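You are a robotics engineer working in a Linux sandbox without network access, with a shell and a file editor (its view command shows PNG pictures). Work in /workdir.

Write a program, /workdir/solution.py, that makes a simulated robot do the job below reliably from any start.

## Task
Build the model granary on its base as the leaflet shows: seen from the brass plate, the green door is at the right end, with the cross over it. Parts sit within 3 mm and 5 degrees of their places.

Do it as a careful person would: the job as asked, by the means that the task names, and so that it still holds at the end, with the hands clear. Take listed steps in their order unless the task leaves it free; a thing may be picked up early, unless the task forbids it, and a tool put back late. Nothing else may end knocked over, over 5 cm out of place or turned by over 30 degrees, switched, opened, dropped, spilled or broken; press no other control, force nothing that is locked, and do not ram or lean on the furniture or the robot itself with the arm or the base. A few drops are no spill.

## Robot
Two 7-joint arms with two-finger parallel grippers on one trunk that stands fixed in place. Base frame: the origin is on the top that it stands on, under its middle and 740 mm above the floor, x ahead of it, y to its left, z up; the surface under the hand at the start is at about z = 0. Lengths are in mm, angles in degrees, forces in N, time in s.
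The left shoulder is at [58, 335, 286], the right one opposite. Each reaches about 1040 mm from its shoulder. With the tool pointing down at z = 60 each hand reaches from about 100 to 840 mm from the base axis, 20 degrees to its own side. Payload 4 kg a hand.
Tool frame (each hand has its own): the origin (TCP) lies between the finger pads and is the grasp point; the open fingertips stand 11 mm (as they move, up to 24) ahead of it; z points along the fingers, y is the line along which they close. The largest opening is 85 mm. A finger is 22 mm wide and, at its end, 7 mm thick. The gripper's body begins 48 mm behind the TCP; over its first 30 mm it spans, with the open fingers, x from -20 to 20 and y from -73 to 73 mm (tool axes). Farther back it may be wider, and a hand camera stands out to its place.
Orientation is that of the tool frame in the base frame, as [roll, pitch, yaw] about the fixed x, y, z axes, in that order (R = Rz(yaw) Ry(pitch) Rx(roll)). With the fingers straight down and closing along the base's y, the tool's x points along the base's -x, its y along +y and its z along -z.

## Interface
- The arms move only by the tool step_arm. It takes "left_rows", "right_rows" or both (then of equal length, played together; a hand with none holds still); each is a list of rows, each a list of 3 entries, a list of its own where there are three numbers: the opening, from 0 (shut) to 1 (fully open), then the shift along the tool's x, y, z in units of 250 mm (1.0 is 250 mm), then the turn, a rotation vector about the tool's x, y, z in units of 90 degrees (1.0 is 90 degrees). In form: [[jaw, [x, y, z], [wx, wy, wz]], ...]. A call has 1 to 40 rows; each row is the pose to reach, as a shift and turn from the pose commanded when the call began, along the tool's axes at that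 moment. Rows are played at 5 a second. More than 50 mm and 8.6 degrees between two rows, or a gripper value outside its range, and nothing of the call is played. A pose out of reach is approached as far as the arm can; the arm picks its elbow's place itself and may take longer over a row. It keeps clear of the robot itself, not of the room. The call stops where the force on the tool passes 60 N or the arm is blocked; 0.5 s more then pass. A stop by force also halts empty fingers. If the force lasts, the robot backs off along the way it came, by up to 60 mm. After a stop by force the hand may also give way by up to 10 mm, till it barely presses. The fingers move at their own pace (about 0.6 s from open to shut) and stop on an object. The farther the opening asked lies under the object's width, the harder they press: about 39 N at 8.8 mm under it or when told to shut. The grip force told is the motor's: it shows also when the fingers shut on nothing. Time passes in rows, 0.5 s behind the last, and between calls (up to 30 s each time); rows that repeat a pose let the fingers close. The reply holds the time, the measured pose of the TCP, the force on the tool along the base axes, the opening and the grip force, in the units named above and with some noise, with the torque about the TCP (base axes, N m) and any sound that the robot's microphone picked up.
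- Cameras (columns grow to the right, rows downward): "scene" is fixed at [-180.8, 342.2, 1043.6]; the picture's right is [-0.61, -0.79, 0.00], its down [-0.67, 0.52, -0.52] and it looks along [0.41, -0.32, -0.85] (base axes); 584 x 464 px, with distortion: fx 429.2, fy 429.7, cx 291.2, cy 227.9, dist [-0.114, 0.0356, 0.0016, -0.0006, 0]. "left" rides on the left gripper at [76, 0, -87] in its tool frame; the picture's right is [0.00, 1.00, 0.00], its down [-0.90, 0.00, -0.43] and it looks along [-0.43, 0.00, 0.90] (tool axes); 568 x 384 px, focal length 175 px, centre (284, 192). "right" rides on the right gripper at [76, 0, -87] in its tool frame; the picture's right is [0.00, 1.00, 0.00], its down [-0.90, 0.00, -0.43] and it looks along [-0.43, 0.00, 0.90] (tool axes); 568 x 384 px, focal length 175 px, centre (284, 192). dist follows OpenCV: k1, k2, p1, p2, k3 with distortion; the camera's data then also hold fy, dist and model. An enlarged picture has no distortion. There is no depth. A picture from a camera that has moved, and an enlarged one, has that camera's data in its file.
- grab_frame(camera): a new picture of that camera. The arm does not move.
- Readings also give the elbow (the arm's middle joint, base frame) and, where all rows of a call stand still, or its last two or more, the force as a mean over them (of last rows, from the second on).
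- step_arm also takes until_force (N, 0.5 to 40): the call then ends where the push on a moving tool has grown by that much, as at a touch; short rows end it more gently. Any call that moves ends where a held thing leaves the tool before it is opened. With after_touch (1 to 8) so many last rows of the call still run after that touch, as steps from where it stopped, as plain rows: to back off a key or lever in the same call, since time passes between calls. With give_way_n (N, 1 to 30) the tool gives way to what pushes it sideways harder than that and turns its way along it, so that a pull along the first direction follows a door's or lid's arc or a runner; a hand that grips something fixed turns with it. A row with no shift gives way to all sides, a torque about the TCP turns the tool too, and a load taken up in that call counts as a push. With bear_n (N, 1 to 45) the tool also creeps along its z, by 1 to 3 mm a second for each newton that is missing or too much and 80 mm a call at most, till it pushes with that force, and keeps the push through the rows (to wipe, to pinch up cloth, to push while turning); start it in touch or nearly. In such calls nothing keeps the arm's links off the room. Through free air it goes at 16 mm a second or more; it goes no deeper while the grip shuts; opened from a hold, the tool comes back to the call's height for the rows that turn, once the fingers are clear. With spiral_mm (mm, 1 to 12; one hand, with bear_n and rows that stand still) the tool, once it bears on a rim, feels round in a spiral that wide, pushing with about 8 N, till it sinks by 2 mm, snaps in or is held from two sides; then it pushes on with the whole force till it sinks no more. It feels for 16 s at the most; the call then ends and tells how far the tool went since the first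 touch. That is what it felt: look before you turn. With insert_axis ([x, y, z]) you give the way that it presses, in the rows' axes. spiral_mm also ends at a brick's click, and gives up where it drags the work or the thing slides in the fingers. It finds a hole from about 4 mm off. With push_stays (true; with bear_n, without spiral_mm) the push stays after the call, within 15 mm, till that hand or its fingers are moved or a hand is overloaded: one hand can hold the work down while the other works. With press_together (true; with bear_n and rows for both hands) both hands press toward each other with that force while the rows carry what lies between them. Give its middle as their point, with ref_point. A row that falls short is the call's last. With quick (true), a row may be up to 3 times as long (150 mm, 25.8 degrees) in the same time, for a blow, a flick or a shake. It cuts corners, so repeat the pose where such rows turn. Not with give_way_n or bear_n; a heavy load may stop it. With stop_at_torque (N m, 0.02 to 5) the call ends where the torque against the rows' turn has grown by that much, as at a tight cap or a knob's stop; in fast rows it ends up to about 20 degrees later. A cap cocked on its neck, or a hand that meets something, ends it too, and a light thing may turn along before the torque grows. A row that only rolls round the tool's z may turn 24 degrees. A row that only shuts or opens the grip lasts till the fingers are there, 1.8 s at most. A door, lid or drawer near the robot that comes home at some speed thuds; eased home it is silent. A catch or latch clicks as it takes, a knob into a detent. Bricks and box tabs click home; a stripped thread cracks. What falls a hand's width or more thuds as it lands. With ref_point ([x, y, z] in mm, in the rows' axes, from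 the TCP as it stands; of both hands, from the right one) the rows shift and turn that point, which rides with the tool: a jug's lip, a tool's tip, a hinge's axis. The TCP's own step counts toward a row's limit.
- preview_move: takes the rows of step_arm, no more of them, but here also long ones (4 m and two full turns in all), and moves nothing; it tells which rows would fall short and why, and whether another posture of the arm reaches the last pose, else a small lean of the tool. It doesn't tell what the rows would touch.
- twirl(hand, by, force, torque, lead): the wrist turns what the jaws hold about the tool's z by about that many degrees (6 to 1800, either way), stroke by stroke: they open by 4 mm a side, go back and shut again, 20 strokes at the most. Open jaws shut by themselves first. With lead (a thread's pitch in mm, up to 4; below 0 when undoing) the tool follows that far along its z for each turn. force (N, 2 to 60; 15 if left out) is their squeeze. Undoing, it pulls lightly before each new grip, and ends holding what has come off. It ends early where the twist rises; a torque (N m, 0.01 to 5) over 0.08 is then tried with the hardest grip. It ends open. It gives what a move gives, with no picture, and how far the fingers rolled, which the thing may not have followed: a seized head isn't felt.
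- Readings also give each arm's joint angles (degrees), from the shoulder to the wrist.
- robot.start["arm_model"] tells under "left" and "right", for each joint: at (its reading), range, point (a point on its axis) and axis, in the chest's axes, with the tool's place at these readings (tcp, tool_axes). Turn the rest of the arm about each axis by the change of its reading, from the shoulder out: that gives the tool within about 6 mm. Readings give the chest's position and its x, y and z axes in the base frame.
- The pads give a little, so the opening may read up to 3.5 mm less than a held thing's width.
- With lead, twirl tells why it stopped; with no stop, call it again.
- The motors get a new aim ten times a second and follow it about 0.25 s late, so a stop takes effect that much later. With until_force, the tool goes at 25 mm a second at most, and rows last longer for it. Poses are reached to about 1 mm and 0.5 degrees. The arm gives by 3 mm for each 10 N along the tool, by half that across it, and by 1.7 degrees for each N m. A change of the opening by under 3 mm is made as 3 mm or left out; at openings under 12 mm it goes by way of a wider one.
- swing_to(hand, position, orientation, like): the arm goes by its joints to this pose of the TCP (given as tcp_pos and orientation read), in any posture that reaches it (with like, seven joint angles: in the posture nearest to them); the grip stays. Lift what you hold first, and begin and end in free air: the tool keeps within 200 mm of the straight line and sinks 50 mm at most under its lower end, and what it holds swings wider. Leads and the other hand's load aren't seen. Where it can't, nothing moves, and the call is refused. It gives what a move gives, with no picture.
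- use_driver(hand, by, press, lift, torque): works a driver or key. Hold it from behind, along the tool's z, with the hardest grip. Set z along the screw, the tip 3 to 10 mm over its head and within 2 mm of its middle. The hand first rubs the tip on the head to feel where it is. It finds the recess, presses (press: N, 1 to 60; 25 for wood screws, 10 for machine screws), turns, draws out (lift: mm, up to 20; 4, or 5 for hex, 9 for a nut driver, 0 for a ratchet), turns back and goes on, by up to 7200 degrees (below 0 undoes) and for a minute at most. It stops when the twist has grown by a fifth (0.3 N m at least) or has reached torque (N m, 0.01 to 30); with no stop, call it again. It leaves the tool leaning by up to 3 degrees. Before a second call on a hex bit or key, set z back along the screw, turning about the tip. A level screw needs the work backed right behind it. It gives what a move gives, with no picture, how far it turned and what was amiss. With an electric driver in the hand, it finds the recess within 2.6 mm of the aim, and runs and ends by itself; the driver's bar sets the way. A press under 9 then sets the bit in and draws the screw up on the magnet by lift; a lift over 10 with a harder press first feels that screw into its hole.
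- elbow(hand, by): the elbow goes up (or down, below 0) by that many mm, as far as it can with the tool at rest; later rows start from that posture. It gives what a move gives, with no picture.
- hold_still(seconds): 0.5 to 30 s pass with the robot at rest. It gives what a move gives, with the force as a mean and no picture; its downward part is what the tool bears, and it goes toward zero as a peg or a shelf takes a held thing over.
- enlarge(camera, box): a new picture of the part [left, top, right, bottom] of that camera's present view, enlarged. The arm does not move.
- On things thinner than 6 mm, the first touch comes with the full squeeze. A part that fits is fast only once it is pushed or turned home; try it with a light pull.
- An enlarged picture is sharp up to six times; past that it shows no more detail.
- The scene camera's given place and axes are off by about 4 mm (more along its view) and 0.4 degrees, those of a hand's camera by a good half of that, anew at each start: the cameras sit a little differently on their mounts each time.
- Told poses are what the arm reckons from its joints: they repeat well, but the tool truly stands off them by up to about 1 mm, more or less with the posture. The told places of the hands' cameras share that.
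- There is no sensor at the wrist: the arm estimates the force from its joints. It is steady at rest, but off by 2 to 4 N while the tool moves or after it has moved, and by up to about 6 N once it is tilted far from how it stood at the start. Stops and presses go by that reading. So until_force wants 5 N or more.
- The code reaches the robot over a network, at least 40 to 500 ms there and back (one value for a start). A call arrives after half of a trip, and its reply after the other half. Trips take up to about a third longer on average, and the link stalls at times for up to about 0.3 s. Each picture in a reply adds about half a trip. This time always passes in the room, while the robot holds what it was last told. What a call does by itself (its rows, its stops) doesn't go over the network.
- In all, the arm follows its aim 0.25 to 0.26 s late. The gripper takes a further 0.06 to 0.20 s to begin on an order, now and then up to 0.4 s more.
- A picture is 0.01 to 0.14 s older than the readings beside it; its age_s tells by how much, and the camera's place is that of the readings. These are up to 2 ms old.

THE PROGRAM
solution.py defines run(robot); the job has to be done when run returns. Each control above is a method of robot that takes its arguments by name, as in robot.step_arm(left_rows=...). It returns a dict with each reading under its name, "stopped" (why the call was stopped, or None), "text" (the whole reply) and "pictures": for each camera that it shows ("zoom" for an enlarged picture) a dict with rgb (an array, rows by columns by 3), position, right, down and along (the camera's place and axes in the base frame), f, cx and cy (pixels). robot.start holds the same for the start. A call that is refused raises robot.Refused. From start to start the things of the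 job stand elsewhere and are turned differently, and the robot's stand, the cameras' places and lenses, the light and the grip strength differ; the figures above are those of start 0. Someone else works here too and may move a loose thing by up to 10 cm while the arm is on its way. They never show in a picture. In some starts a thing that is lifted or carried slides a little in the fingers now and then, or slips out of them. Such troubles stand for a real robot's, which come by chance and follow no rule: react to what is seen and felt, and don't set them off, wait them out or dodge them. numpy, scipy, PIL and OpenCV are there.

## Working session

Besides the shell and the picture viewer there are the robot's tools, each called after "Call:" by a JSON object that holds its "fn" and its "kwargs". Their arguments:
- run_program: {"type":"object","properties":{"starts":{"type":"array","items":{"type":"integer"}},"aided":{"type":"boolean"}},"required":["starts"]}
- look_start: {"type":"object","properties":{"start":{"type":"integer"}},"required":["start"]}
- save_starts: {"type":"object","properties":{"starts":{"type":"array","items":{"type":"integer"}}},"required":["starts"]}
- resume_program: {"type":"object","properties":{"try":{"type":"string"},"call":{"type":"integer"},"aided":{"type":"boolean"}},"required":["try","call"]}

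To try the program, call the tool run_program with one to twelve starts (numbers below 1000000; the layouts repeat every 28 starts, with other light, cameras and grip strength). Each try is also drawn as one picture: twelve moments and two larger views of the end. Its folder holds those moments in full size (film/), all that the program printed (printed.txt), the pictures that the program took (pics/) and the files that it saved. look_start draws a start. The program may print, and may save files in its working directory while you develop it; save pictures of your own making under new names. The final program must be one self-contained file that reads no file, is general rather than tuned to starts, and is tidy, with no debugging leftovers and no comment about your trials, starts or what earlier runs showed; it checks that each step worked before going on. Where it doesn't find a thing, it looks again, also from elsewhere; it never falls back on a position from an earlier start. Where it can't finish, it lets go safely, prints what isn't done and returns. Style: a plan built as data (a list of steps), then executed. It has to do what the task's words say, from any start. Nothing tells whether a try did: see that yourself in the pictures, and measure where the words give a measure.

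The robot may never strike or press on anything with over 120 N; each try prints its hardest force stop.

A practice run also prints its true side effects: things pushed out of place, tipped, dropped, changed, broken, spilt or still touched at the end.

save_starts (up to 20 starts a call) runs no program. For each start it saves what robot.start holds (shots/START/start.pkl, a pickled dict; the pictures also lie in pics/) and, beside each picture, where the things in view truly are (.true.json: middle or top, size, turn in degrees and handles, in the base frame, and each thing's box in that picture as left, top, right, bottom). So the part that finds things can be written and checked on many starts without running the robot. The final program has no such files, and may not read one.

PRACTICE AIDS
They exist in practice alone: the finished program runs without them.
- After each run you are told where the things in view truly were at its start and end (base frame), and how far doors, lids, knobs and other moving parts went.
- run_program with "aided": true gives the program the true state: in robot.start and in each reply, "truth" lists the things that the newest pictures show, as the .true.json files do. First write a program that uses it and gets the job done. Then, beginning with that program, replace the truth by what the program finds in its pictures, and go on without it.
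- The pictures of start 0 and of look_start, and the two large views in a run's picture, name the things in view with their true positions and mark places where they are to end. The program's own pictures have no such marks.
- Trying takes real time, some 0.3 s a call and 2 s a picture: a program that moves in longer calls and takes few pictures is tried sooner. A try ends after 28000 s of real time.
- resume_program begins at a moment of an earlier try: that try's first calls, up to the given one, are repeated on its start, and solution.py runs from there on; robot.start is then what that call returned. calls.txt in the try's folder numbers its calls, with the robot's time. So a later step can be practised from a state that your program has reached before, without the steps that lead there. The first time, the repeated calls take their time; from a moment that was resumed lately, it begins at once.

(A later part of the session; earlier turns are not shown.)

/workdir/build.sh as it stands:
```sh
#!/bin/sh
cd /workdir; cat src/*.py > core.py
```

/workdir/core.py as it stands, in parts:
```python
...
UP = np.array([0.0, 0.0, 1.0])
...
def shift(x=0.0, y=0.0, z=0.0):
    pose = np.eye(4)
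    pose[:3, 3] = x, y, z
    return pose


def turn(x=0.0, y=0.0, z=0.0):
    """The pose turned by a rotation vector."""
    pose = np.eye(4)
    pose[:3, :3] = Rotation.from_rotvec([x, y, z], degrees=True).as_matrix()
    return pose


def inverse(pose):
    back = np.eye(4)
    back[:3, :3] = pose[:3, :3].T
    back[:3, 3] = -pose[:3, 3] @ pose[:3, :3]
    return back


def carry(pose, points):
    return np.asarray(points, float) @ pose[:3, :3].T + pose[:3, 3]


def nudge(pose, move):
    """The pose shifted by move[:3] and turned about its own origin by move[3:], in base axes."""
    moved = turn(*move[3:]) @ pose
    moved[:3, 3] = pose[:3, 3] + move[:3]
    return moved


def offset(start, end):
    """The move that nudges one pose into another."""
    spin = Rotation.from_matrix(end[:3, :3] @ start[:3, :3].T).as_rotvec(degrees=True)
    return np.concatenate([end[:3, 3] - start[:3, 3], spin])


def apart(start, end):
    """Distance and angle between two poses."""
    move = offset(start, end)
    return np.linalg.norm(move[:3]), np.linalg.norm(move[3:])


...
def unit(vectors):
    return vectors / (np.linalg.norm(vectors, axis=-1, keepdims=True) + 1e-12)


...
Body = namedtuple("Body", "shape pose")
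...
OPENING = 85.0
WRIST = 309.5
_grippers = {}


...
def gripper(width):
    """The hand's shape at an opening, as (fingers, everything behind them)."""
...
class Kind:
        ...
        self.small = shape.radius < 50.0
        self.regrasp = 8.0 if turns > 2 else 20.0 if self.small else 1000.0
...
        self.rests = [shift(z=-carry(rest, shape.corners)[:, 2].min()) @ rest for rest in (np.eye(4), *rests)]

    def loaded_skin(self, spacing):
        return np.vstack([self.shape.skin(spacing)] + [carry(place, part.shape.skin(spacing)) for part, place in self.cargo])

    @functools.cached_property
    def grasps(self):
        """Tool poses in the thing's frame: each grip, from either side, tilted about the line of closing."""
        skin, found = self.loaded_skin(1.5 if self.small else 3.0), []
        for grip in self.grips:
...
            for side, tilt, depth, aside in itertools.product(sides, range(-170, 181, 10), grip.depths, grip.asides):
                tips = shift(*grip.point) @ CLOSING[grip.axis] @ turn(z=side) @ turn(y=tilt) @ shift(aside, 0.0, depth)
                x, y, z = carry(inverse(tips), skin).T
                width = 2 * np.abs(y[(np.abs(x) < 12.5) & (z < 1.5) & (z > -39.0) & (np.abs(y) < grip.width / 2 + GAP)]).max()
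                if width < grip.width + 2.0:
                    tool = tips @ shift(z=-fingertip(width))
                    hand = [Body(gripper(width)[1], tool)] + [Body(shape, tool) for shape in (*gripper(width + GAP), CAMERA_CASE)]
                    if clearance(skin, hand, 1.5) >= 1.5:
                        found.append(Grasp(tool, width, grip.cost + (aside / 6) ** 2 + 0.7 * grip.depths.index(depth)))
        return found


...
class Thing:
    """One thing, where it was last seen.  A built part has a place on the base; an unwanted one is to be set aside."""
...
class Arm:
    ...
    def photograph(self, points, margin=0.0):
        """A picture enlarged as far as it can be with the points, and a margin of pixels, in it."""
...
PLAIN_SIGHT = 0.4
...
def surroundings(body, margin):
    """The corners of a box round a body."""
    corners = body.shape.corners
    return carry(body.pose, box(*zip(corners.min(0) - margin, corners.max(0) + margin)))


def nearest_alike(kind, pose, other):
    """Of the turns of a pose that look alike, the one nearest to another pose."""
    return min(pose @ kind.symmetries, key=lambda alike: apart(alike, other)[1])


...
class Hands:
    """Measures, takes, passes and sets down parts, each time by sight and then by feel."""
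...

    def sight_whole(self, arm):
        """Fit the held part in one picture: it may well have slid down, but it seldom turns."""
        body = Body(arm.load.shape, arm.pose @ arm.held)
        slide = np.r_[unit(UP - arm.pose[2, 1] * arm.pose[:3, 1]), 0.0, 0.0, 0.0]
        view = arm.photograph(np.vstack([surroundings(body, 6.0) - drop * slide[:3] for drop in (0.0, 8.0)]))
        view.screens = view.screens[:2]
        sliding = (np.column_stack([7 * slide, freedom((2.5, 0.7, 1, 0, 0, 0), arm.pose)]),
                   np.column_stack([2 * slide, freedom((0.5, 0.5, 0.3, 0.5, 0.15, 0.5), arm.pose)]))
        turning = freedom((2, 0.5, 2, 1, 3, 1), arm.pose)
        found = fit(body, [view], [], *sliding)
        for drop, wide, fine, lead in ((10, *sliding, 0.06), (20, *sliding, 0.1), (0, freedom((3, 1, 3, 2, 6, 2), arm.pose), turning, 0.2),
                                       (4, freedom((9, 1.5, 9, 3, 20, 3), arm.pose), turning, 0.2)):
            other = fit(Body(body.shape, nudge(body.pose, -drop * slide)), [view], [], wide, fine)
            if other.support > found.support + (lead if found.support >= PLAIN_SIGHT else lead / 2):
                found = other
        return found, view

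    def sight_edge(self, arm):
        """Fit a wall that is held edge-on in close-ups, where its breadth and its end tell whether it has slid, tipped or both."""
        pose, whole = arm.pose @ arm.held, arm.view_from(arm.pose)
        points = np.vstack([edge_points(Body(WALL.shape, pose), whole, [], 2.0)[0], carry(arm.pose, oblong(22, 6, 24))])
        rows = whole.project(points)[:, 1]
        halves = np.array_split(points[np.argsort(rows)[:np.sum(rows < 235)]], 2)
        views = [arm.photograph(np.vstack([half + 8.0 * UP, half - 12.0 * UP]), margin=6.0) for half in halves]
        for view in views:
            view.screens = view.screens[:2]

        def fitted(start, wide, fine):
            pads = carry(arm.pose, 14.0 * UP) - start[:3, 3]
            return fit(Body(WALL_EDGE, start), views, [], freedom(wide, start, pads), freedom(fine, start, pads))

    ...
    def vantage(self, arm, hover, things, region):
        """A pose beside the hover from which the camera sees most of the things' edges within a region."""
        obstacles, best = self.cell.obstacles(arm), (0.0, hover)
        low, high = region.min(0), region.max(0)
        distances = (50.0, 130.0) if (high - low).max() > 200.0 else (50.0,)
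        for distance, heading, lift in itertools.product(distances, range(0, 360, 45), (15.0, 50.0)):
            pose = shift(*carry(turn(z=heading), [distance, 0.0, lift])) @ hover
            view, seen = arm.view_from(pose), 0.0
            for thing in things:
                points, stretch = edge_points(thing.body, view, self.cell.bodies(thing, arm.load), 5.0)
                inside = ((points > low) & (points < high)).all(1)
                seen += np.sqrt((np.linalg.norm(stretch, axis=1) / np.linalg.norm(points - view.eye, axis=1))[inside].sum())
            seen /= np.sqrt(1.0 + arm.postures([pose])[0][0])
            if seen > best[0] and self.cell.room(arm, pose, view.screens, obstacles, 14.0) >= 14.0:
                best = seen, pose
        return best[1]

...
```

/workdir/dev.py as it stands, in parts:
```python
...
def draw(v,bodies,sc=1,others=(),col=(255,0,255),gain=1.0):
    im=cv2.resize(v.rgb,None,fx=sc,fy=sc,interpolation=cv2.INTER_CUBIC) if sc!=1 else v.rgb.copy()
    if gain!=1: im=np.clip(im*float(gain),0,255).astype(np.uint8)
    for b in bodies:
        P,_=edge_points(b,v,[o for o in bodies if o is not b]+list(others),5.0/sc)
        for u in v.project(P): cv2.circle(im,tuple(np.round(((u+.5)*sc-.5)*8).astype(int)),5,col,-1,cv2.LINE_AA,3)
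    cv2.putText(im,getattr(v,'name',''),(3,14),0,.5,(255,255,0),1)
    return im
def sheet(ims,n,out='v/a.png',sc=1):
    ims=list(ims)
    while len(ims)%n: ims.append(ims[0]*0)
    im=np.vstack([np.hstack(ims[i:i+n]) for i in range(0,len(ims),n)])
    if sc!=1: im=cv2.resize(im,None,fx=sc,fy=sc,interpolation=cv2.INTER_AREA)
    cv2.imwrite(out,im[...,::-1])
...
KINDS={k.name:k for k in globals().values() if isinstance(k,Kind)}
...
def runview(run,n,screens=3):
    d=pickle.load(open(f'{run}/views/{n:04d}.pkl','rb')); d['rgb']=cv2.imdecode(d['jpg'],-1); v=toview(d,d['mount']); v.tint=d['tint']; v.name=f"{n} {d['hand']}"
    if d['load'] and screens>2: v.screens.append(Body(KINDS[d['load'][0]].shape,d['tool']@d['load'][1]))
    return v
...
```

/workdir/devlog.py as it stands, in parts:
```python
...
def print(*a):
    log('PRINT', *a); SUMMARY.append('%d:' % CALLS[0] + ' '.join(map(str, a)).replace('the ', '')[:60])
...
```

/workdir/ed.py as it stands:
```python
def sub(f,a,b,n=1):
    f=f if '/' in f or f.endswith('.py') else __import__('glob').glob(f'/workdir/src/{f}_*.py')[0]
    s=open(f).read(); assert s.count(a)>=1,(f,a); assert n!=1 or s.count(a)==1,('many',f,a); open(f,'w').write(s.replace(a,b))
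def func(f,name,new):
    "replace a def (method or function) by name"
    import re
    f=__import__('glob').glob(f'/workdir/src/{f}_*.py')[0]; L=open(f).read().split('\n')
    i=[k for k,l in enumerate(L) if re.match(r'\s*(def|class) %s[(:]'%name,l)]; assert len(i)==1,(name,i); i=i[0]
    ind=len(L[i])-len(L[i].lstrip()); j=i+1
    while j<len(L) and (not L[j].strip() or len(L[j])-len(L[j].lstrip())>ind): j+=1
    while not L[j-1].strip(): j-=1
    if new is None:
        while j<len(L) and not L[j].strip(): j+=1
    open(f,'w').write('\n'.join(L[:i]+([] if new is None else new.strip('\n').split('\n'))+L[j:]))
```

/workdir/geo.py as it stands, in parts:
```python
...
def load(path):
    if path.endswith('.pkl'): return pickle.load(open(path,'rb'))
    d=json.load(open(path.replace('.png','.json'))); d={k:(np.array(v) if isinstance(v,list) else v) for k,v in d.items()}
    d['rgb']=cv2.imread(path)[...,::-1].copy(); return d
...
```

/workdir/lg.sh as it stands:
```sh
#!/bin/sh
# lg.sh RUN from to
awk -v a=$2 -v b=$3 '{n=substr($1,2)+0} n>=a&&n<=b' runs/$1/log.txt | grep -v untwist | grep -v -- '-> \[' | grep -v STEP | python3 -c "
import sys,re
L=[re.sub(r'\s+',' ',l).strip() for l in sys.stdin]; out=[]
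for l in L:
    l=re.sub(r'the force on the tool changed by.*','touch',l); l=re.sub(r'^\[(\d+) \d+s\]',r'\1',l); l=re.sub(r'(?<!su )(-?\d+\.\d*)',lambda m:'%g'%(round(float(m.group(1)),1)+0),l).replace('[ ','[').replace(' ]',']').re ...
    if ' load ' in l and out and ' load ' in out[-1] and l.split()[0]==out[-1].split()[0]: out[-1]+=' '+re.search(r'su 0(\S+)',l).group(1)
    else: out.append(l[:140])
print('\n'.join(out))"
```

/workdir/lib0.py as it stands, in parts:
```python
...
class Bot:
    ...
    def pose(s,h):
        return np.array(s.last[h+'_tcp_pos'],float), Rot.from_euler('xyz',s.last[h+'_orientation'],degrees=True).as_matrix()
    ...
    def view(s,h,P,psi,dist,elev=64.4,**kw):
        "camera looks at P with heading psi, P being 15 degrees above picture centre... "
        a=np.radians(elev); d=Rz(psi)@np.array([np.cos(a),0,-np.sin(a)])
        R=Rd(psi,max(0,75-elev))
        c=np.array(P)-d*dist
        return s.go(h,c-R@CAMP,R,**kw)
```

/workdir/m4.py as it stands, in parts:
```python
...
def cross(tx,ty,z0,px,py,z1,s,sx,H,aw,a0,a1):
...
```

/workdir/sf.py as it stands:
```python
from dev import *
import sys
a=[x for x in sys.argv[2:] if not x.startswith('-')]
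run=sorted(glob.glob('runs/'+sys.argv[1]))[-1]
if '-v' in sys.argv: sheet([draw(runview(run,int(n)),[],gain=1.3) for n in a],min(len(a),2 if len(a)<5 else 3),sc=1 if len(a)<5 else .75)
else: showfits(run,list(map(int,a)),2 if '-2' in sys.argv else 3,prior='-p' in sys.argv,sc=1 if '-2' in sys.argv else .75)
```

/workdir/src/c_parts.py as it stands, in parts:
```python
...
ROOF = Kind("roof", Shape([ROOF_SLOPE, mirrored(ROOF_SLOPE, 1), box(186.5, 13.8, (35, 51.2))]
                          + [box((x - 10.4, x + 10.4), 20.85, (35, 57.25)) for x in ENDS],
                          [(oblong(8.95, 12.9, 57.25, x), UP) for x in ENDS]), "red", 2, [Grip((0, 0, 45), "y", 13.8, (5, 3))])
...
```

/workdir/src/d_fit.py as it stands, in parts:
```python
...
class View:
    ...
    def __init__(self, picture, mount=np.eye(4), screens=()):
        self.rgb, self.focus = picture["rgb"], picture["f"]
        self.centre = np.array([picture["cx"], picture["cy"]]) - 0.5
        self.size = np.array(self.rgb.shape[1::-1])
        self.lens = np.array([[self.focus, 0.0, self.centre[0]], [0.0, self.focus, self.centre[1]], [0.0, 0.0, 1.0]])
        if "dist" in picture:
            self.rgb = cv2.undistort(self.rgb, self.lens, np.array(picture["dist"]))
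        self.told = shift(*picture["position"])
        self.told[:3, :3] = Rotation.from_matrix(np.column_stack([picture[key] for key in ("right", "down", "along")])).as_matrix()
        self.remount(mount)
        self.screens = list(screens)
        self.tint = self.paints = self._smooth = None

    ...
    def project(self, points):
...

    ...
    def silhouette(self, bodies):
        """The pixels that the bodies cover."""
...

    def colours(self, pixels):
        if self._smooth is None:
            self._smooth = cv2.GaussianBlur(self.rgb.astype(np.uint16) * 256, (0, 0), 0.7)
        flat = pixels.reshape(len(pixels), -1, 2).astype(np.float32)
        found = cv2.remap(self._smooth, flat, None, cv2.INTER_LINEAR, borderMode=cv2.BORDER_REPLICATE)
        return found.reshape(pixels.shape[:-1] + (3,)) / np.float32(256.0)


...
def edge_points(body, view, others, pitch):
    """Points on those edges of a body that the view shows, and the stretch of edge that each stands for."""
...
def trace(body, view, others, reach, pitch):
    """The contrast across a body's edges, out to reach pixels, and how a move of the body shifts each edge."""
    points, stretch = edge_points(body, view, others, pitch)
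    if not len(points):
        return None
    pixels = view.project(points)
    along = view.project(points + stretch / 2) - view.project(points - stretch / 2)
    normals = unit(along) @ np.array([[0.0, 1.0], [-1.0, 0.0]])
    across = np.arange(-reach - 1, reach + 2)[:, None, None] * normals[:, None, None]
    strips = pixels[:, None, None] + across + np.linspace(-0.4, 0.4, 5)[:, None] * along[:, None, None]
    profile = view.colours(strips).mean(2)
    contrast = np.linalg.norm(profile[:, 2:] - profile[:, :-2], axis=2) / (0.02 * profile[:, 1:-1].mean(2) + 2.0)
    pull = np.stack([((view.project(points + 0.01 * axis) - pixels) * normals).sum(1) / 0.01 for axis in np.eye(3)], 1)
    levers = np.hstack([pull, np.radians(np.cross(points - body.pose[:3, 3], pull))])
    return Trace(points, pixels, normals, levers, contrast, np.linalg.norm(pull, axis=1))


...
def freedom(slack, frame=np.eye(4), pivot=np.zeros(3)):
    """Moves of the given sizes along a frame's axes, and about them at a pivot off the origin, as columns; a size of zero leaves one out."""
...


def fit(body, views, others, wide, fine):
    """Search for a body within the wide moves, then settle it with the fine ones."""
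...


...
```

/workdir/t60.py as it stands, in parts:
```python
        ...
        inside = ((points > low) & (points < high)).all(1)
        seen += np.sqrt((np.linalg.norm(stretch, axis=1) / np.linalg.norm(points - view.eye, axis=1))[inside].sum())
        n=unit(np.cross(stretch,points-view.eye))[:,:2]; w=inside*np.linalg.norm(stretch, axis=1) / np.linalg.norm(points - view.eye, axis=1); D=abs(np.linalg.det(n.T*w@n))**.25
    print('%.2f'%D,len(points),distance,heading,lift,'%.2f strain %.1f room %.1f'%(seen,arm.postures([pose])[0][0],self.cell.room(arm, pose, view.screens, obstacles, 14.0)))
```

```bash
cd /workdir; export OMP_NUM_THREADS=1; python3 - <<'E'
from ed import *
sub('d','''    def colours(self, pixels):
        if self._smooth is None:
            self._smooth = cv2.GaussianBlur(self.rgb.astype(np.uint16) * 256, (0, 0), 0.7)
        flat = pixels.reshape(len(pixels), -1, 2).astype(np.float32)
        found = cv2.remap(self._smooth, flat, None, cv2.INTER_LINEAR, borderMode=cv2.BORDER_REPLICATE)
''','''    @functools.cached_property
    def blind(self):
        """The pixels on or near whatever is in the way, other than the camera's own gripper."""
        return cv2.dilate(self.silhouette(self.screens[2:]).view(np.uint8), np.ones((9, 9), np.uint8)) > 0

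    def clear(self, pixels):
        columns, rows = np.moveaxis(np.clip(np.round(pixels), 0, self.size - 1).astype(int), -1, 0)
        return ~self.blind[rows, columns]

    @functools.cached_property
    def smooth(self):
        return cv2.GaussianBlur(self.rgb.astype(np.uint16) * 256, (0, 0), 0.7)

    def colours(self, pixels):
        flat = pixels.reshape(len(pixels), -1, 2).astype(np.float32)
        found = cv2.remap(self.smooth, flat, None, cv2.INTER_LINEAR, borderMode=cv2.BORDER_REPLICATE)
''')
sub('d','self.tint = self.paints = self._smooth = None','self.tint = self.paints = None')
sub('d','''    points, stretch = edge_points(body, view, others, pitch)
    if not len(points):
        return None
''','''    points, stretch = edge_points(body, view, others, pitch)
    clear = view.clear(view.project(points))
    if not clear.any():
        return None
    points, stretch = points[clear], stretch[clear]
''')
sub('d','''mean(2) + 2.0)
''','''mean(2) + 2.0)
    contrast *= view.clear(strips[:, 1:-1, 2])
''')
sub('k','distances = (50.0, 130.0) if','distances = (50.0, 120.0, 190.0) if')
sub('k','''                seen += np.sqrt((np.linalg.norm(stretch, axis=1) / np.linalg.norm(points - view.eye, axis=1))[inside].sum())
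''','''                sizes = inside * np.linalg.norm(stretch, axis=1) / np.linalg.norm(points - view.eye, axis=1)
                across = unit(np.cross(stretch, points - view.eye))[:, :2]
                seen += abs(np.linalg.det(sizes * across.T @ across)) ** 0.25
''')
sub('k','''sees most of the things' edges within a region.''','''sees most of the things' edges within a region, lengthwise and across.''')
E
grep -n "_smooth" src/*.py dev.py; sh build.sh
cat > rf.py <<'E'
"replay the saved 'measure' fits of runs"
from dev import *
import sys
for run in sorted(glob.glob('runs/'+sys.argv[1])):
    F=pickle.load(open(f'{run}/fits.pkl','rb'))
    for i,f in enumerate(F):
        if f['who'] not in('measure','<listcomp>') or f['screens'][0]<3: continue
        V=[runview(run,n,k) for n,k in zip(f['views'],f['screens'])]
        if len(V[0].screens)<3: continue
        ld=pickle.load(open(f"{run}/views/{f['views'][0]:04d}.pkl",'rb'))['load'][0]
        if len(sys.argv)>2 and ld not in sys.argv[2:]: continue
        r=fit(Body(KINDS[f['kind']].shape,f['prior']),V,[Body(KINDS[a].shape,b) for a,b in f['others']],f['wide'],f['fine'])
        d=offset(f['pose'],r.pose); m=offset(f['prior'],r.pose)
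        if np.abs(d).max()>.5 or np.abs(m[:3]).max()>2 or r.count<40 or r.support<.55: print(run[5:],i,ld,'/',f['kind'],'old',offset(f['prior'],f['pose'])[[0,1,2,5]].round(1),'%.2f'%f['support'],'new',m[[0,1,2,5]].round(1),'%.2f'%r.support,r.count)
E
time python3 rf.py '027*' floor roof wall "door gable" "plain gable" cross pinnacle | cut -c1-140 | awk 'NR<=70'
```

```text
027_start10 221 floor / base old [ 6.   5.6 -2.1  0.2] 0.91 new [ 0.2 -1.1  0.2 -0. ] 0.47 49
027_start10 232 floor / base old [ 5.7  5.5 -2.  -0.2] 0.84 new [-2.3 -5.3  1.6 -0.4] 0.29 59
027_start10 243 floor / base old [ 0.  5. -1. -0.] 0.58 new [ 0.7 -1.7  0.2 -0.1] 0.11 48
027_start10 254 floor / base old [-1.2  5.  -0.8  0.1] 0.47 new [-0.2  0.9 -0.1 -0.2] 0.19 48
027_start10 276 floor / base old [ 0.8 -5.6 -0.9 -0.2] 0.54 new [-0.2 -1.4 -0.3  0.1] 0.07 46
027_start10 287 floor / base old [ 6.1  4.8 -2.   0. ] 0.78 new [-0.  -0.1  0.  -0.1] 0.18 47
027_start10 298 floor / base old [ 5.5  4.6 -1.9 -0. ] 0.82 new [ 0.2  0.1 -0.1  0. ] 0.16 47
027_start10 309 floor / base old [ 3.7  3.9 -1.4  0.2] 0.85 new [-0.8  0.2  0.1 -0.1] 0.16 48
027_start11 328 wall / door gable old [ 0.1 -0.3 -0.3 -0.1] 0.53 new [ 0.1 -0.2 -0.3 -0.1] 0.54 130
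027_start11 358 roof / plain gable old [-0.  -0.1  0.1 -0. ] 0.67 new [-0.  -0.   0.1 -0. ] 0.68 36
027_start12 280 wall / plain gable old [-0.9 -0.3  0.1  0.1] 0.73 new [-0.6 -0.1 -0.4  0. ] 0.73 332
027_start14 233 floor / base old [-0.8  0.4 -0.2  0.1] 0.70 new [-0.1  0.7 -0.1  0. ] 0.43 23
027_start4 280 wall / plain gable old [ 1.6  0.4 -1.4 -0.1] 0.68 new [ 1.3  0.1 -0.8 -0.1] 0.67 258
027_start4 323 roof / door gable old [-2.7 -1.  -0.9  0.2] 0.81 new [-2.7 -1.  -0.9  0.2] 0.81 85
027_start6 229 floor / base old [ 2.7 -0.2  1.2  0. ] 0.80 new [ 2.7 -0.2  1.2  0.1] 0.81 57
027_start6 268 plain gable / floor old [ 2.  -0.8  1.1  0. ] 0.82 new [ 2.  -0.8  1.1  0. ] 0.82 603
027_start6 280 wall / door gable old [2.  0.9 1.3 0.1] 0.76 new [2.  0.9 1.3 0.1] 0.76 297
027_start8 222 floor / base old [ 0.1  5.9 -1.1 -0. ] 0.83 new [-0.   0.1 -0.   0. ] 0.68 52
027_start8 233 floor / base old [ 0.2  5.5 -0.9 -0. ] 0.53 new [ 0.2 -4.8  0.8 -0.1] 0.56 62
027_start8 244 floor / base old [-0.   6.1 -1.1  0.1] 0.74 new [-0.1 -0.3  0.   0.1] 0.53 51
027_start8 255 floor / base old [ 0.5  0.  -0.1 -0. ] 0.03 new [ 0.4  0.1 -0.1 -0. ] 0.06 51
027_start8 256 floor / base old [-0.2 -6.  -1.1 -0.2] 0.53 new [-0.1 -1.4 -0.4  0.1] 0.55 44
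027_start8 278 floor / base old [ 0.5  2.5 -0.7 -0.3] 0.52 new [ 0.5  2.4 -0.7 -0.3] 0.51 35
027_start8 292 door gable / floor old [-0.2 -0.4  2.1  0. ] 0.80 new [-0.2 -0.4  2.1  0. ] 0.80 638
027_start8 306 plain gable / floor old [-0.1  2.7 -0.6 -0. ] 0.76 new [-0.   2.7 -0.6 -0. ] 0.76 546
027_start8 393 roof / door gable old [ 2.1 -2.4 -0.9 -0.5] 0.47 new [ 2.1 -2.7 -0.9 -0.5] 0.48 79
027_start8 394 roof / plain gable old [ 1.8 -1.3 -1.1  0.1] 0.50 new [ 1.7 -1.3 -1.1  0. ] 0.48 49
027_start9 299 roof / door gable old [-0.4  0.3 -0.   0. ] 0.51 new [-0.3  0.3  0.  -0. ] 0.48 29
real	0m9.043s
user	0m8.256s
sys	0m0.641s
```

```bash
cd /workdir; export OMP_NUM_THREADS=1; ./lg.sh 027_start6 525 560 | cut -c1-120; echo; ./lg.sh 027_start12 860 945| cut -c1-130
```

```text
525 fit#224 load floor [0.5 -0.6 0.1 -0.1 -0.2 -0.2] su 0.85 n 195 .83 .16 .84 .83
533 fit#229 measure base [2.7 -0.2 1.2 0 0 0] su 0.80 n 59
534 fit#230 load floor [-0.3 0.1 0 0 0 0.1] su 0.77 n 198 .75 .18 .76 .75
538 home_in err [0.5 0.3 0.1 0.1 0 0.1]
539 step_arm STOP stopped in row 7 (right hand): touch
539 descend short 9.4 err [0.3 -0.4 9.3 0.2 0 0] F [0.4 1.6 -2.9]
540 fit#235 load floor [-0.1 0 1.4 0 -0.1 0] su 0.68 n 196 .58 .20 .81 .79
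541 PRINT floor: the floor does not go in
547 fit#240 measure base [-0.1 0 0.2 0 0 0] su 0.76 n 58
548 fit#241 load floor [0.1 0.1 0.1 0 -0.1 0] su 0.67 n 196 .55 .18 .79 .79
549 home_in err [0.5 -0.2 1.1 0.2 -0.1 0]
550 descend short 0 err [-0.2 0.4 1.9 0.5 0.1 0.1] F [-0.1 1.7 -1.3]
556 fit#246 measure floor [-0.4 -0.3 -0.9 -0.4 -0.2 -0.3] su 0.82 n 519
556 fit#247 measure floor [-0.7 0.4 0.5 0 -0.1 -0.2] su 0.82 n 519
556 placed floor off [-0.7 0.4 0.7 0 -0.1 -0.2] in base [0.6 0.5 79.7]
556 pick door gable [368.9 -179.1 16.6] left cost 1.6 tilt 0 width 16 rise 12 exit [0 0 1]

861 home_in err [0.3 0 -0.1 0.3 0.1 -0.4]
862 descend short 0 err [0 -0.7 -0.5 0.3 0.1 -0.3] F [2.2 1.3 0.8]
863 jaw 3.8 -> 14 30N F [-0.6 -1.9 2]
866 fit#306 load roof [-0.2 0.3 -0.3 -0.2 0 0.1] su 0.84 n 208 .74 .41 .85 .84
868 FORCED DROP
869 step_arm STOP the held thing left the tool []
869 SLIP roof at [551.8 386.3 292.1] width 3.2
869 PRINT roof: the roof slipped out of the fingers
871 search roof [551.8 386.3 292.1]
889 found roof [492.7 357.8 11.8] up [-0.1 0.2 1] lost []
889 pick roof [492.7 357.8 11.8] left cost 0.1 tilt 9 width 13.8 rise 82 exit [0 0 1]
897 fit#311 measure roof [-0.1 0 -0.1 0.3 -0.2 0] su 0.80 n 411
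898 home_in err [-0.5 0 -0.1 -0.1 0 0.4]
899 descend short 0 err [0.1 -0.1 -0.3 -0.1 0 0.4] F [1.6 0.1 0.8]
900 jaw 3.8 -> 14 27N F [0.5 0.5 1.6]
903 fit#312 load roof [-0.3 0.1 -1.1 -0.2 -0.1 0.2] su 0.30 n 204 .31 .25 .37 .66
910 fit#317 measure door gable [0.3 -0.3 -0.1 0 0 0.6] su 0.74 n 91
910 fit#318 measure plain gable [-0.9 -0.6 -0.3 0 0 0] su 0.57 n 59
911 fit#319 load roof [0.1 -0.1 -0.3 0 0 0.1] su 0.61 n 207 .30 .37 .63 .59
915 home_in err [-0.4 0.4 -0.1 0 0.1 0.2]
916 descend short 0 err [-0.6 0.3 0 -0.3 -0.2 -0.2] F [0.3 0.8 -2.3]
917 fit#324 load roof [0.2 0.2 0.3 0 0 -0.1] su 0.63 n 207 .31 .36 .63 .55
918 step_arm STOP stopped in row 8 (left hand): touch
918 descend short 10.3 err [-0.4 0.6 10.3 -0.5 -0.2 0.1] F [0.9 1.5 -2.5]
919 fit#329 load roof [0 -0.5 -0.5 0 0.1 -0.1] su 0.40 n 208 .24 .28 .61 .58
920 PRINT roof: the roof does not go in
926 fit#334 measure door gable [0.1 0.2 0 0 0 0.1] su 0.73 n 96
926 fit#335 measure plain gable [-0.8 0.7 -0.2 0 0 0.1] su 0.58 n 59
927 fit#336 load roof [0.1 -0.1 0.1 0 0.1 0] su 0.62 n 205 .29 .35 .61 .59
929 home_in err [-0.5 0.5 0.2 -0.2 0 0.1]
930 descend short 0 err [-0.2 -0.8 0.1 -0.2 0 0] F [1 1 -2.1]
931 fit#341 load roof [0 0.1 0 0 0 -0.1] su 0.64 n 206 .30 .35 .64 .62
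932 step_arm STOP stopped in row 7 (left hand): touch
932 descend short 10.9 err [-0.5 -0.5 10.9 -0.4 -0.1 0.1] F [-0.4 1.1 -1.6]
933 fit#346 load roof [-0.1 -0.2 0.5 0 0 -0.1] su 0.43 n 203 .36 .29 .60 .60
934 PRINT roof: the roof does not go in
940 fit#351 measure door gable [0 0 -0.1 0 0 0] su 0.69 n 89
940 fit#352 measure plain gable [-0.1 0.2 -0.2 0 0 0.1] su 0.64 n 63
941 fit#353 load roof [0.1 0 -0.9 0 0.1 -0.1] su 0.43 n 205 .35 .33 .62 .59
942 home_in err [0.3 0.4 -0.2 0.4 0.1 -0.1]
943 descend short 0 err [-0.1 0.1 0 0.4 0.1 -0.1] F [0 2.1 -2.9]
944 fit#358 load roof [0.1 0.1 0.8 0 0.1 0] su 0.42 n 203 .34 .28 .59 .52
945 step_arm STOP stopped in row 8 (left hand): touch
945 descend short 11 err [-0.3 0.5 11 -0.1 0.3 0.1] F [0.7 0.1 -2.2]
```

```bash
cd /workdir; export OMP_NUM_THREADS=1; python3 sf.py 027_start12 311 316 332 -2
```

```text
(no output)
```

View /workdir/v/a.png

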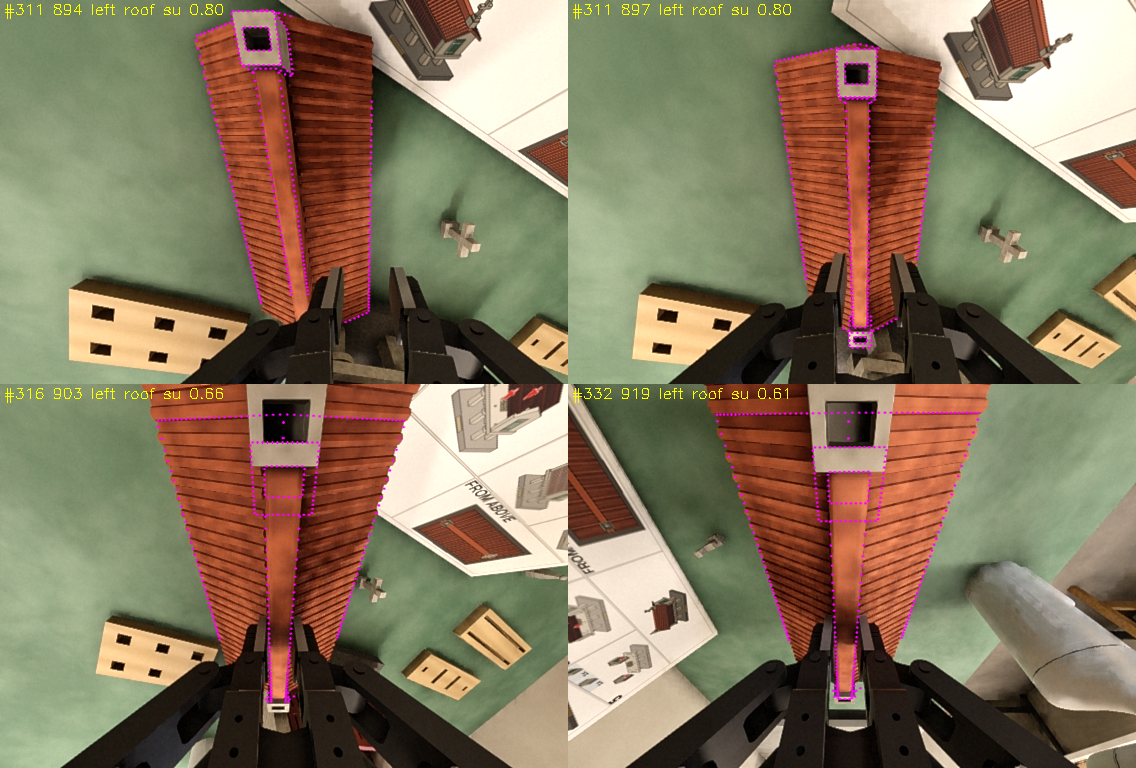

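```bash
cd /workdir; export OMP_NUM_THREADS=1; cat > t61.py <<'E'
from dev import *
run='runs/027_start12'; F=pickle.load(open(f'{run}/fits.pkl','rb')); f=F[312]
v=runview(run,903,2); d=pickle.load(open(f'{run}/views/0903.pkl','rb')); tool=d['tool']
for a in range(-24,25,4):
    start=tool@shift(z=14)@turn(y=a)@shift(z=-14)@inverse(tool)@f['prior']
    pads=carry(tool,14*UP)-start[:3,3]
    r=fit(Body(ROOF.shape,start),[v],[],freedom((3,1,3,2,6,2),tool,pads),freedom((2,.5,2,1,3,1),tool,pads))
    print(a,'%.2f'%r.support,r.count,offset(np.eye(4),shift(z=-14)@inverse(tool)@r.pose@inverse(f['prior'])@tool@shift(z=14)).round(1))
print(offset(np.eye(4),shift(z=-14)@inverse(tool)@F[316]['pose']@inverse(f['prior'])@tool@shift(z=14)).round(1))
E
python3 t61.py; cat src/c_parts.py | sed -n 1,56p; sed -n 73,128p src/c_parts.py
```

```text
-24 0.32 177 [  3.4  -0.4  -0.3   0.2 -17.4  -1.2]
-20 0.31 178 [  2.5  -0.4  -0.4   0.2 -15.6  -1.1]
-16 0.33 180 [-0.5 -0.4 -0.5 -0.  -9.  -0.9]
-12 0.35 180 [-0.7 -0.4 -0.4 -0.  -8.5 -0.9]
-8 0.30 199 [-1.7 -0.1  0.2  0.2 -1.8  1.2]
-4 0.33 200 [-2.3 -0.2  0.5  0.3 -0.7  1.3]
0 0.31 207 [-4.2 -0.3  0.5  0.5  3.7  1.6]
4 0.80 199 [-1.1 -0.5  1.6  0.4 14.5 -0.1]
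8 0.82 201 [-1.1 -0.6  1.7  0.2 14.8 -0. ]
12 0.84 199 [-1.  -0.6  1.9  0.2 15.  -0. ]
16 0.83 199 [-0.9 -0.6  2.   0.2 15.2 -0. ]
20 0.83 200 [-0.9 -0.6  2.1  0.2 15.2 -0. ]
24 0.83 201 [-0.9 -0.6  2.2  0.3 15.3 -0. ]
[-15.5  -0.6   5.6   0.1  14.5  -0. ]
# ---------------------------------------------------------------- the kit

# Fingers that close along one of a thing's axes, their tips so deep past a point of it and so far to the side.
Grip = namedtuple("Grip", "point axis width depths cost asides", defaults=[0.0, (0, -4, 4, -7.5, 7.5)])
Grasp = namedtuple("Grasp", "tool width cost")
CLOSING = {"x": turn(z=-90) @ DOWN, "y": DOWN, "z": turn(x=90) @ DOWN, "x+y": turn(z=-45) @ DOWN, "x-y": turn(z=45) @ DOWN}
GAP = 13.0


class Kind:
    """A sort of thing: its shape and paint, how many turns about z look alike, where fingers can take it,
    how else it may rest, what it carries at the start, and any flips that leave it as it was."""

    def __init__(self, name, shape, paint, turns, grips=(), rests=(), cargo=(), flips=()):
        self.name, self.shape, self.paint, self.turns, self.grips, self.cargo = name, shape, paint, turns, grips, cargo
        self.small = shape.radius < 50.0
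        self.regrasp = 8.0 if turns > 2 else 20.0 if self.small else 1000.0
        self.symmetries = np.array([turn(z=360.0 * k / turns) @ flip for flip in (np.eye(4), *flips) for k in range(turns)])
        self.rests = [shift(z=-carry(rest, shape.corners)[:, 2].min()) @ rest for rest in (np.eye(4), *rests)]

    def loaded_skin(self, spacing):
        return np.vstack([self.shape.skin(spacing)] + [carry(place, part.shape.skin(spacing)) for part, place in self.cargo])

    def grasps(self):
        """Tool poses in the thing's frame: each grip, from either side, tilted about the line of closing."""
        skin, found = self.loaded_skin(1.5 if self.small else 3.0), []
        for grip in self.grips:
            sides = (0, 180) if self.turns == 1 or grip.axis == "z" else (0,)
            for side, tilt, depth, aside in itertools.product(sides, range(-170, 181, 10), grip.depths, grip.asides):
                tips = shift(*grip.point) @ CLOSING[grip.axis] @ turn(z=side) @ turn(y=tilt) @ shift(aside, 0.0, depth)
                x, y, z = carry(inverse(tips), skin).T
                width = 2 * np.abs(y[(np.abs(x) < 12.5) & (z < 1.5) & (z > -39.0) & (np.abs(y) < grip.width / 2 + GAP)]).max()
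                if width < grip.width + 2.0:
                    tool = tips @ shift(z=-fingertip(width))
                    hand = [Body(gripper(width)[1], tool)] + [Body(shape, tool) for shape in (*gripper(width + GAP), CAMERA_CASE)]
                    if clearance(skin, hand, 1.5) >= 1.5:
                        found.append(Grasp(tool, width, grip.cost + (aside / 6) ** 2 + 0.7 * grip.depths.index(depth)))
        return found


def gable_shape(panels):
    slope = 28.0 / 47.0
    inner = [(-34.5, 0), (34.5, 0), (34.5, 94 - 34.5 * slope), (0, 94), (-34.5, 94 - 34.5 * slope)]
    rib = box((-8, -2.7), (41.75, 47), (0, 66.5))
    pieces = [slab((-2.7, 8), [(-47, 0), (47, 0), (47, 66), (0, 94), (-47, 66)]), slab((-8, -2.7), inner),
              rib, mirrored(rib, 1), box(9.4, 40, (-10, 0))]
    marks = [(np.array([[8.3, y, z] for y, z in ((left, low), (right, low), (right, high), (left, high))]), np.eye(3)[0])
             for left, right, low, high in panels]
    return Shape(pieces, marks)


def finial_shape(*top):
    return Shape([loft(oblong(5, 9, 0), box(8, 12, (1.5, 10.1))), box(16.1, 16.1, (10.1, 18.2)), *top])


GABLE_GRIPS = [Grip((0, 0, 72), "x", 16.0, (14,)), Grip((0, 0, -6), "y", 40.0, (4, 2), 2.0, (0, -4, 4, -7, 7, -9, 9)),
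               *(Grip((0, y, z), "x", 16.0, (12,), cost, (0,)) for y in (-22, 22) for z, cost in ((62, 0.6), (30, 2.0)))]
DOOR_GABLE = Kind("door gable", gable_shape([(-18, 18, 3.5, 59)]), "grey", 1, GABLE_GRIPS, [turn(y=90), turn(y=-90)])
PLAIN_GABLE = Kind("plain gable", gable_shape([]), "grey", 1, GABLE_GRIPS, [turn(y=90), turn(y=-90)])
WALL = Kind("wall", Shape([box(199.3, 6.1, (0, 64.5))]), "red", 2,
            [*(Grip((x, 0, 54), "y", 6.1, (14, 6), (x / 50) ** 2, (0,)) for x in (0, 35, -35, 70, -70, 88, -88)),
             *(Grip((x, 0, 32.25), "z", 64.5, (2, 1), 1.0, (0, -4, 4)) for x in (0, 45, 85))], [turn(x=90)], flips=[shift(z=64.5) @ turn(x=180)])
# A wall seen edge-on, the short edges at its ends repeated to count as much as the long ones.
WALL_EDGE = Shape([box(199.3, 5.92, (0, 64.5))],
                  [(np.array([[x, -2.5, z], [x, 2.5, z]]), UP if z else -UP) for x in (-99.65, 99.65) for z in (0, 64.5)] * 7)
ROOF = Kind("roof", Shape([ROOF_SLOPE, mirrored(ROOF_SLOPE, 1), box(186.5, 13.8, (35, 51.2))]
                          + [box((x - 10.4, x + 10.4), 20.85, (35, 57.25)) for x in ENDS],
                          [(oblong(8.95, 12.9, 57.25, x), UP) for x in ENDS]), "red", 2, [Grip((0, 0, 45), "y", 13.8, (5, 3))])
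CROSS = Kind("cross", finial_shape(box(7.9, 7.9, (18.2, 60)), box(7.9, 34, (40.1, 47))), "grey", 2,
             [Grip((0, 0, 44), "x", 7.9, (14, 4)), Grip((0, 0, 43.5), "y", 34.0, (9, 3), 0.4), Grip((0, 0, 14), "y", 16.1, (5, 2), 2.0)],
             [turn(y=angle) for angle in (95, 72, 50)])
PINNACLE = Kind("pinnacle", finial_shape(loft(box(14.1, 14.1, (18.2, 27.2)), oblong(4.8, 4.8, 47)), BALL), "grey", 2,
                [*(Grip((0, 0, 18), axis, 16.1, (5, 2)) for axis in "xy"), *(Grip((0, 0, 15), axis, 22.8, (5,), 4.0, (0, -4, 4)) for axis in ("x+y", "x-y"))],
                [turn(y=angle) for angle in (97, 72, 50)])
GABLE_RACK = Kind("gable rack", Shape([box(210, 70, (0, 16.6))], [(oblong(9, 13, 16.6, x), UP) for x in (-82, 82)]), "wood", 2,
                  [Grip((x, 0, 10), "y", 70.0, (6, 2)) for x in (92, 75)], cargo=[(PLAIN_GABLE, turn(z=yaw) @ shift(28, 0, 16.6)) for yaw in (0, 180)])
WALL_RACK = Kind("wall rack", Shape([box(221.3, 70.6, (0, 16.4))]), "wood", 2,
                 [Grip((x, 20, 60.7), "y", 6.1, (14, 6), (x / 30) ** 2, (0,)) for x in (-70, -35, 0, 35, 70)], cargo=[(WALL, shift(0, y, 6.7)) for y in (-20, 20)])
TRAY = Kind("tray", Shape([box(149.5, 93, (0, 16.4))]), "wood", 2)
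LEAFLET = Kind("leaflet", Shape([slab((-211, 211), [(-96, 0), (95, 0), (95, 4), (60, 262), (55, 264.5), (-96, 3)])]), "grey", 2, rests=[turn(z=180)])
MAST = Shape([loft(circle(96, 0, sides=12), circle(96, 100, sides=12)), box((-110, 84), 70, (98, 125)),
              loft(circle(46, 125, sides=8), circle(46, 700, -60, sides=8))])


Panel = namedtuple("Panel", "name inner outer normal area hue")


def lattice(xs, ys, zs):
    return np.array(list(itertools.product(xs, ys, zs)), float)


BRASS_PLATE = Panel("brass plate", lattice(range(-28, 29, 8), [-70.6], (9, 11.5, 14)), lattice((-70, -60, -50, 50, 60, 70), [-70.6], (9, 11.5, 14)),
                    np.array([0.0, -1.0, 0.0]), 1050.0, np.array([1.0, 0.0, -1.0]))
GREEN_DOOR = Panel("green door", lattice([8.4], (-10, -4, 4, 10), range(12, 53, 8)), lattice([8.4], (-38, -30, 30, 38), range(12, 53, 8)),
                   np.array([1.0, 0.0, 0.0]), 2000.0, np.array([-1.0, 1.0, 0.0]))


class Thing:
    """One thing, where it was last seen.  A built part has a place on the base; an unwanted one is to be set aside."""

    def __init__(self, kind, pose):
        self.kind, self.shape, self.pose = kind, kind.shape, pose
        self.place = self.carrier = None
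        self.lost = self.unwanted = self.shifted = False
        self.refusals = 0

    @property
    def body(self):
        return Body(self.shape, self.pose)
```

```bash
cd /workdir; export OMP_NUM_THREADS=1; cp core.py /tmp/old_core.py; python3 - <<'E'
from ed import *
func('k','sight_whole','''
    def sight_whole(self, arm):
        """Fit the held part in one picture: it may well have slid down, but it seldom swings round the pads."""
        shape, pose, pads = arm.load.shape, arm.pose @ arm.held, arm.pose @ PADS
        slide = np.r_[unit(UP - arm.pose[2, 1] * arm.pose[:3, 1]), 0.0, 0.0, 0.0]
        view = arm.photograph(np.vstack([surroundings(Body(shape, pose), 6.0) - drop * slide[:3] for drop in (0.0, 8.0)]))
        view.screens = view.screens[:2]

        def slid_down(drop):
            wide = np.column_stack([7 * slide, freedom((2.5, 0.7, 1, 0, 0, 0), pads)])
            fine = np.column_stack([2 * slide, freedom((0.5, 0.5, 0.3, 0.5, 0.15, 0.5), pads)])
            return fit(Body(shape, nudge(pose, -drop * slide)), [view], [], wide, fine)

        def swung(angle):
            start = pads @ turn(y=angle) @ inverse(pads) @ nudge(pose, -2 * slide)
            wide, fine = (freedom(slack, pads, pads[:3, 3] - start[:3, 3]) for slack in ((5, 1, 5, 2, 8, 2), (2, 0.5, 2, 1, 3, 1)))
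            return fit(Body(shape, start), [view], [], wide, fine)

        found = slid_down(0)
        for guess, amount, lead in [(slid_down, 10, 0.06), (slid_down, 20, 0.1), *((swung, angle, 0.2) for angle in (0, 13, -13, 26, -26))]:
            if found.support + lead < 0.95:
                other = guess(amount)
                if other.support > found.support + (lead if found.support >= PLAIN_SIGHT else lead / 2):
                    found = other
        return found, view
''')
sub('k','pads = carry(arm.pose, 14.0 * UP) - start[:3, 3]','pads = (arm.pose @ PADS - start)[:3, 3]')
sub('k','pads[:3, 3] - start[:3, 3]) for','(pads - start)[:3, 3]) for')
sub('b','WRIST = 309.5\n','WRIST = 309.5\nPADS = shift(z=14.0)\n')
E
sh build.sh; cat > rw.py <<'E'
"replay sight_whole"
from dev import *
import sys,types
for run in sorted(glob.glob('runs/'+sys.argv[1])):
    F=pickle.load(open(f'{run}/fits.pkl','rb')); G={}
    for i,f in enumerate(F):
        if f['who'] in('sight_whole','measure_load') and f['kind']!='wall': G.setdefault(f['views'][0],[]).append(f)
    for n,g in G.items():
        old=g[0]
        for f,lead in zip(g[1:],(.06,.1,.2,.2)):
            if f['support']>old['support']+(lead if old['support']>=.4 else lead/2): old=f
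        if g[0]['support']>.75: continue
        d=pickle.load(open(f"{run}/views/{n:04d}.pkl",'rb')); v=runview(run,n,2)
        arm=types.SimpleNamespace(load=Thing(KINDS[g[0]['kind']],None),pose=d['before'],held=inverse(d['before'])@g[0]['prior'],photograph=lambda p:v)
        r,_=Hands.sight_whole(None,arm); k=arm.load.kind
        D=apart(nearest_alike(k,r.pose,old['pose']),old['pose'])
        if D[0]>1 or D[1]>2 or r.support<.45: print(run[5:],n,k.name,'%.2f old %.2f'%(g[0]['support'],old['support']),np.round(apart(g[0]['prior'],old['pose'])),'new %.2f'%r.support,np.round(apart(g[0]['prior'],r.pose)))
E
time python3 rw.py '02[37]*'
```

```text
023_start13 199 pillar 0.36 old 0.47 [2. 1.] new 0.56 [3. 1.]
023_start13 209 pillar 0.52 old 0.52 [0. 0.] new 0.72 [1. 1.]
023_start13 231 pillar 0.27 old 0.64 [1. 2.] new 0.26 [1. 0.]
023_start2 135 pillar 0.35 old 0.49 [2. 0.] new 0.46 [2. 4.]
023_start23 167 pillar 0.39 old 0.42 [2. 0.] new 0.42 [2. 0.]
023_start26 589 door gable 0.57 old 0.57 [1. 0.] new 0.61 [0. 0.]
023_start26 760 cross 0.41 old 0.41 [1. 0.] new 0.40 [1. 0.]
023_start26 764 cross 0.45 old 0.45 [0. 1.] new 0.45 [0. 1.]
023_start5 761 pinnacle 0.54 old 0.60 [3. 0.] new 0.54 [1. 0.]
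023_start7 227 pillar 0.39 old 0.68 [1. 2.] new 0.53 [11. 13.]
027_start0 187 pillar 0.11 old 0.20 [12.  0.] new 0.24 [11.  0.]
027_start11 272 pillar 0.33 old 0.33 [0. 0.] new 0.44 [1. 1.]
027_start11 338 pillar 0.28 old 0.38 [13.  0.] new 0.61 [ 4. 19.]
027_start11 344 pillar 0.29 old 0.41 [5. 5.] new 0.41 [4. 5.]
027_start11 816 plain gable 0.26 old 0.32 [9. 0.] new 0.32 [9. 0.]
027_start11 880 plain gable 0.38 old 0.56 [2. 4.] new 0.55 [3. 3.]
027_start12 903 roof 0.30 old 0.66 [ 5. 15.] new 0.83 [12. 15.]
027_start12 933 roof 0.43 old 0.43 [1. 0.] new 0.63 [2. 3.]
027_start12 941 roof 0.43 old 0.43 [1. 0.] new 0.43 [1. 0.]
027_start12 944 roof 0.42 old 0.42 [1. 0.] new 0.43 [1. 0.]
027_start12 946 roof 0.40 old 0.40 [0. 0.] new 0.60 [2. 3.]
027_start12 954 roof 0.41 old 0.41 [1. 0.] new 0.41 [2. 0.]
027_start12 967 roof 0.39 old 0.55 [2. 3.] new 0.60 [3. 3.]
027_start12 1017 roof 0.44 old 0.65 [1. 3.] new 0.65 [3. 3.]
027_start12 1031 roof 0.45 old 0.45 [1. 0.] new 0.44 [1. 0.]
027_start15 1036 pinnacle 0.41 old 0.41 [1. 0.] new 0.41 [1. 0.]
027_start3 323 pillar 0.57 old 0.57 [1. 1.] new 0.77 [1. 2.]
real	2m46.927s
user	2m39.665s
sys	0m4.101s
```

```bash
cd /workdir; export OMP_NUM_THREADS=1; cat > t62.py <<'E'
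from dev import *
import sys
ims=[]
for a in sys.argv[1:]:
    run,n=a.split(':'); run='runs/'+run; n=int(n)
    f=[f for f in pickle.load(open(f'{run}/fits.pkl','rb')) if f['views']==[n]][0]
    v=runview(run,n,2); v.name=a; ims.append(draw(v,[Body(KINDS[f['kind']].shape,f['prior'])],gain=1.3))
sheet(ims,3,sc=.75)
E
python3 t62.py 023_start13:231 023_start7:227 027_start0:187 027_start11:338 027_start11:816 023_start23:167
```

```text
(no output)
```

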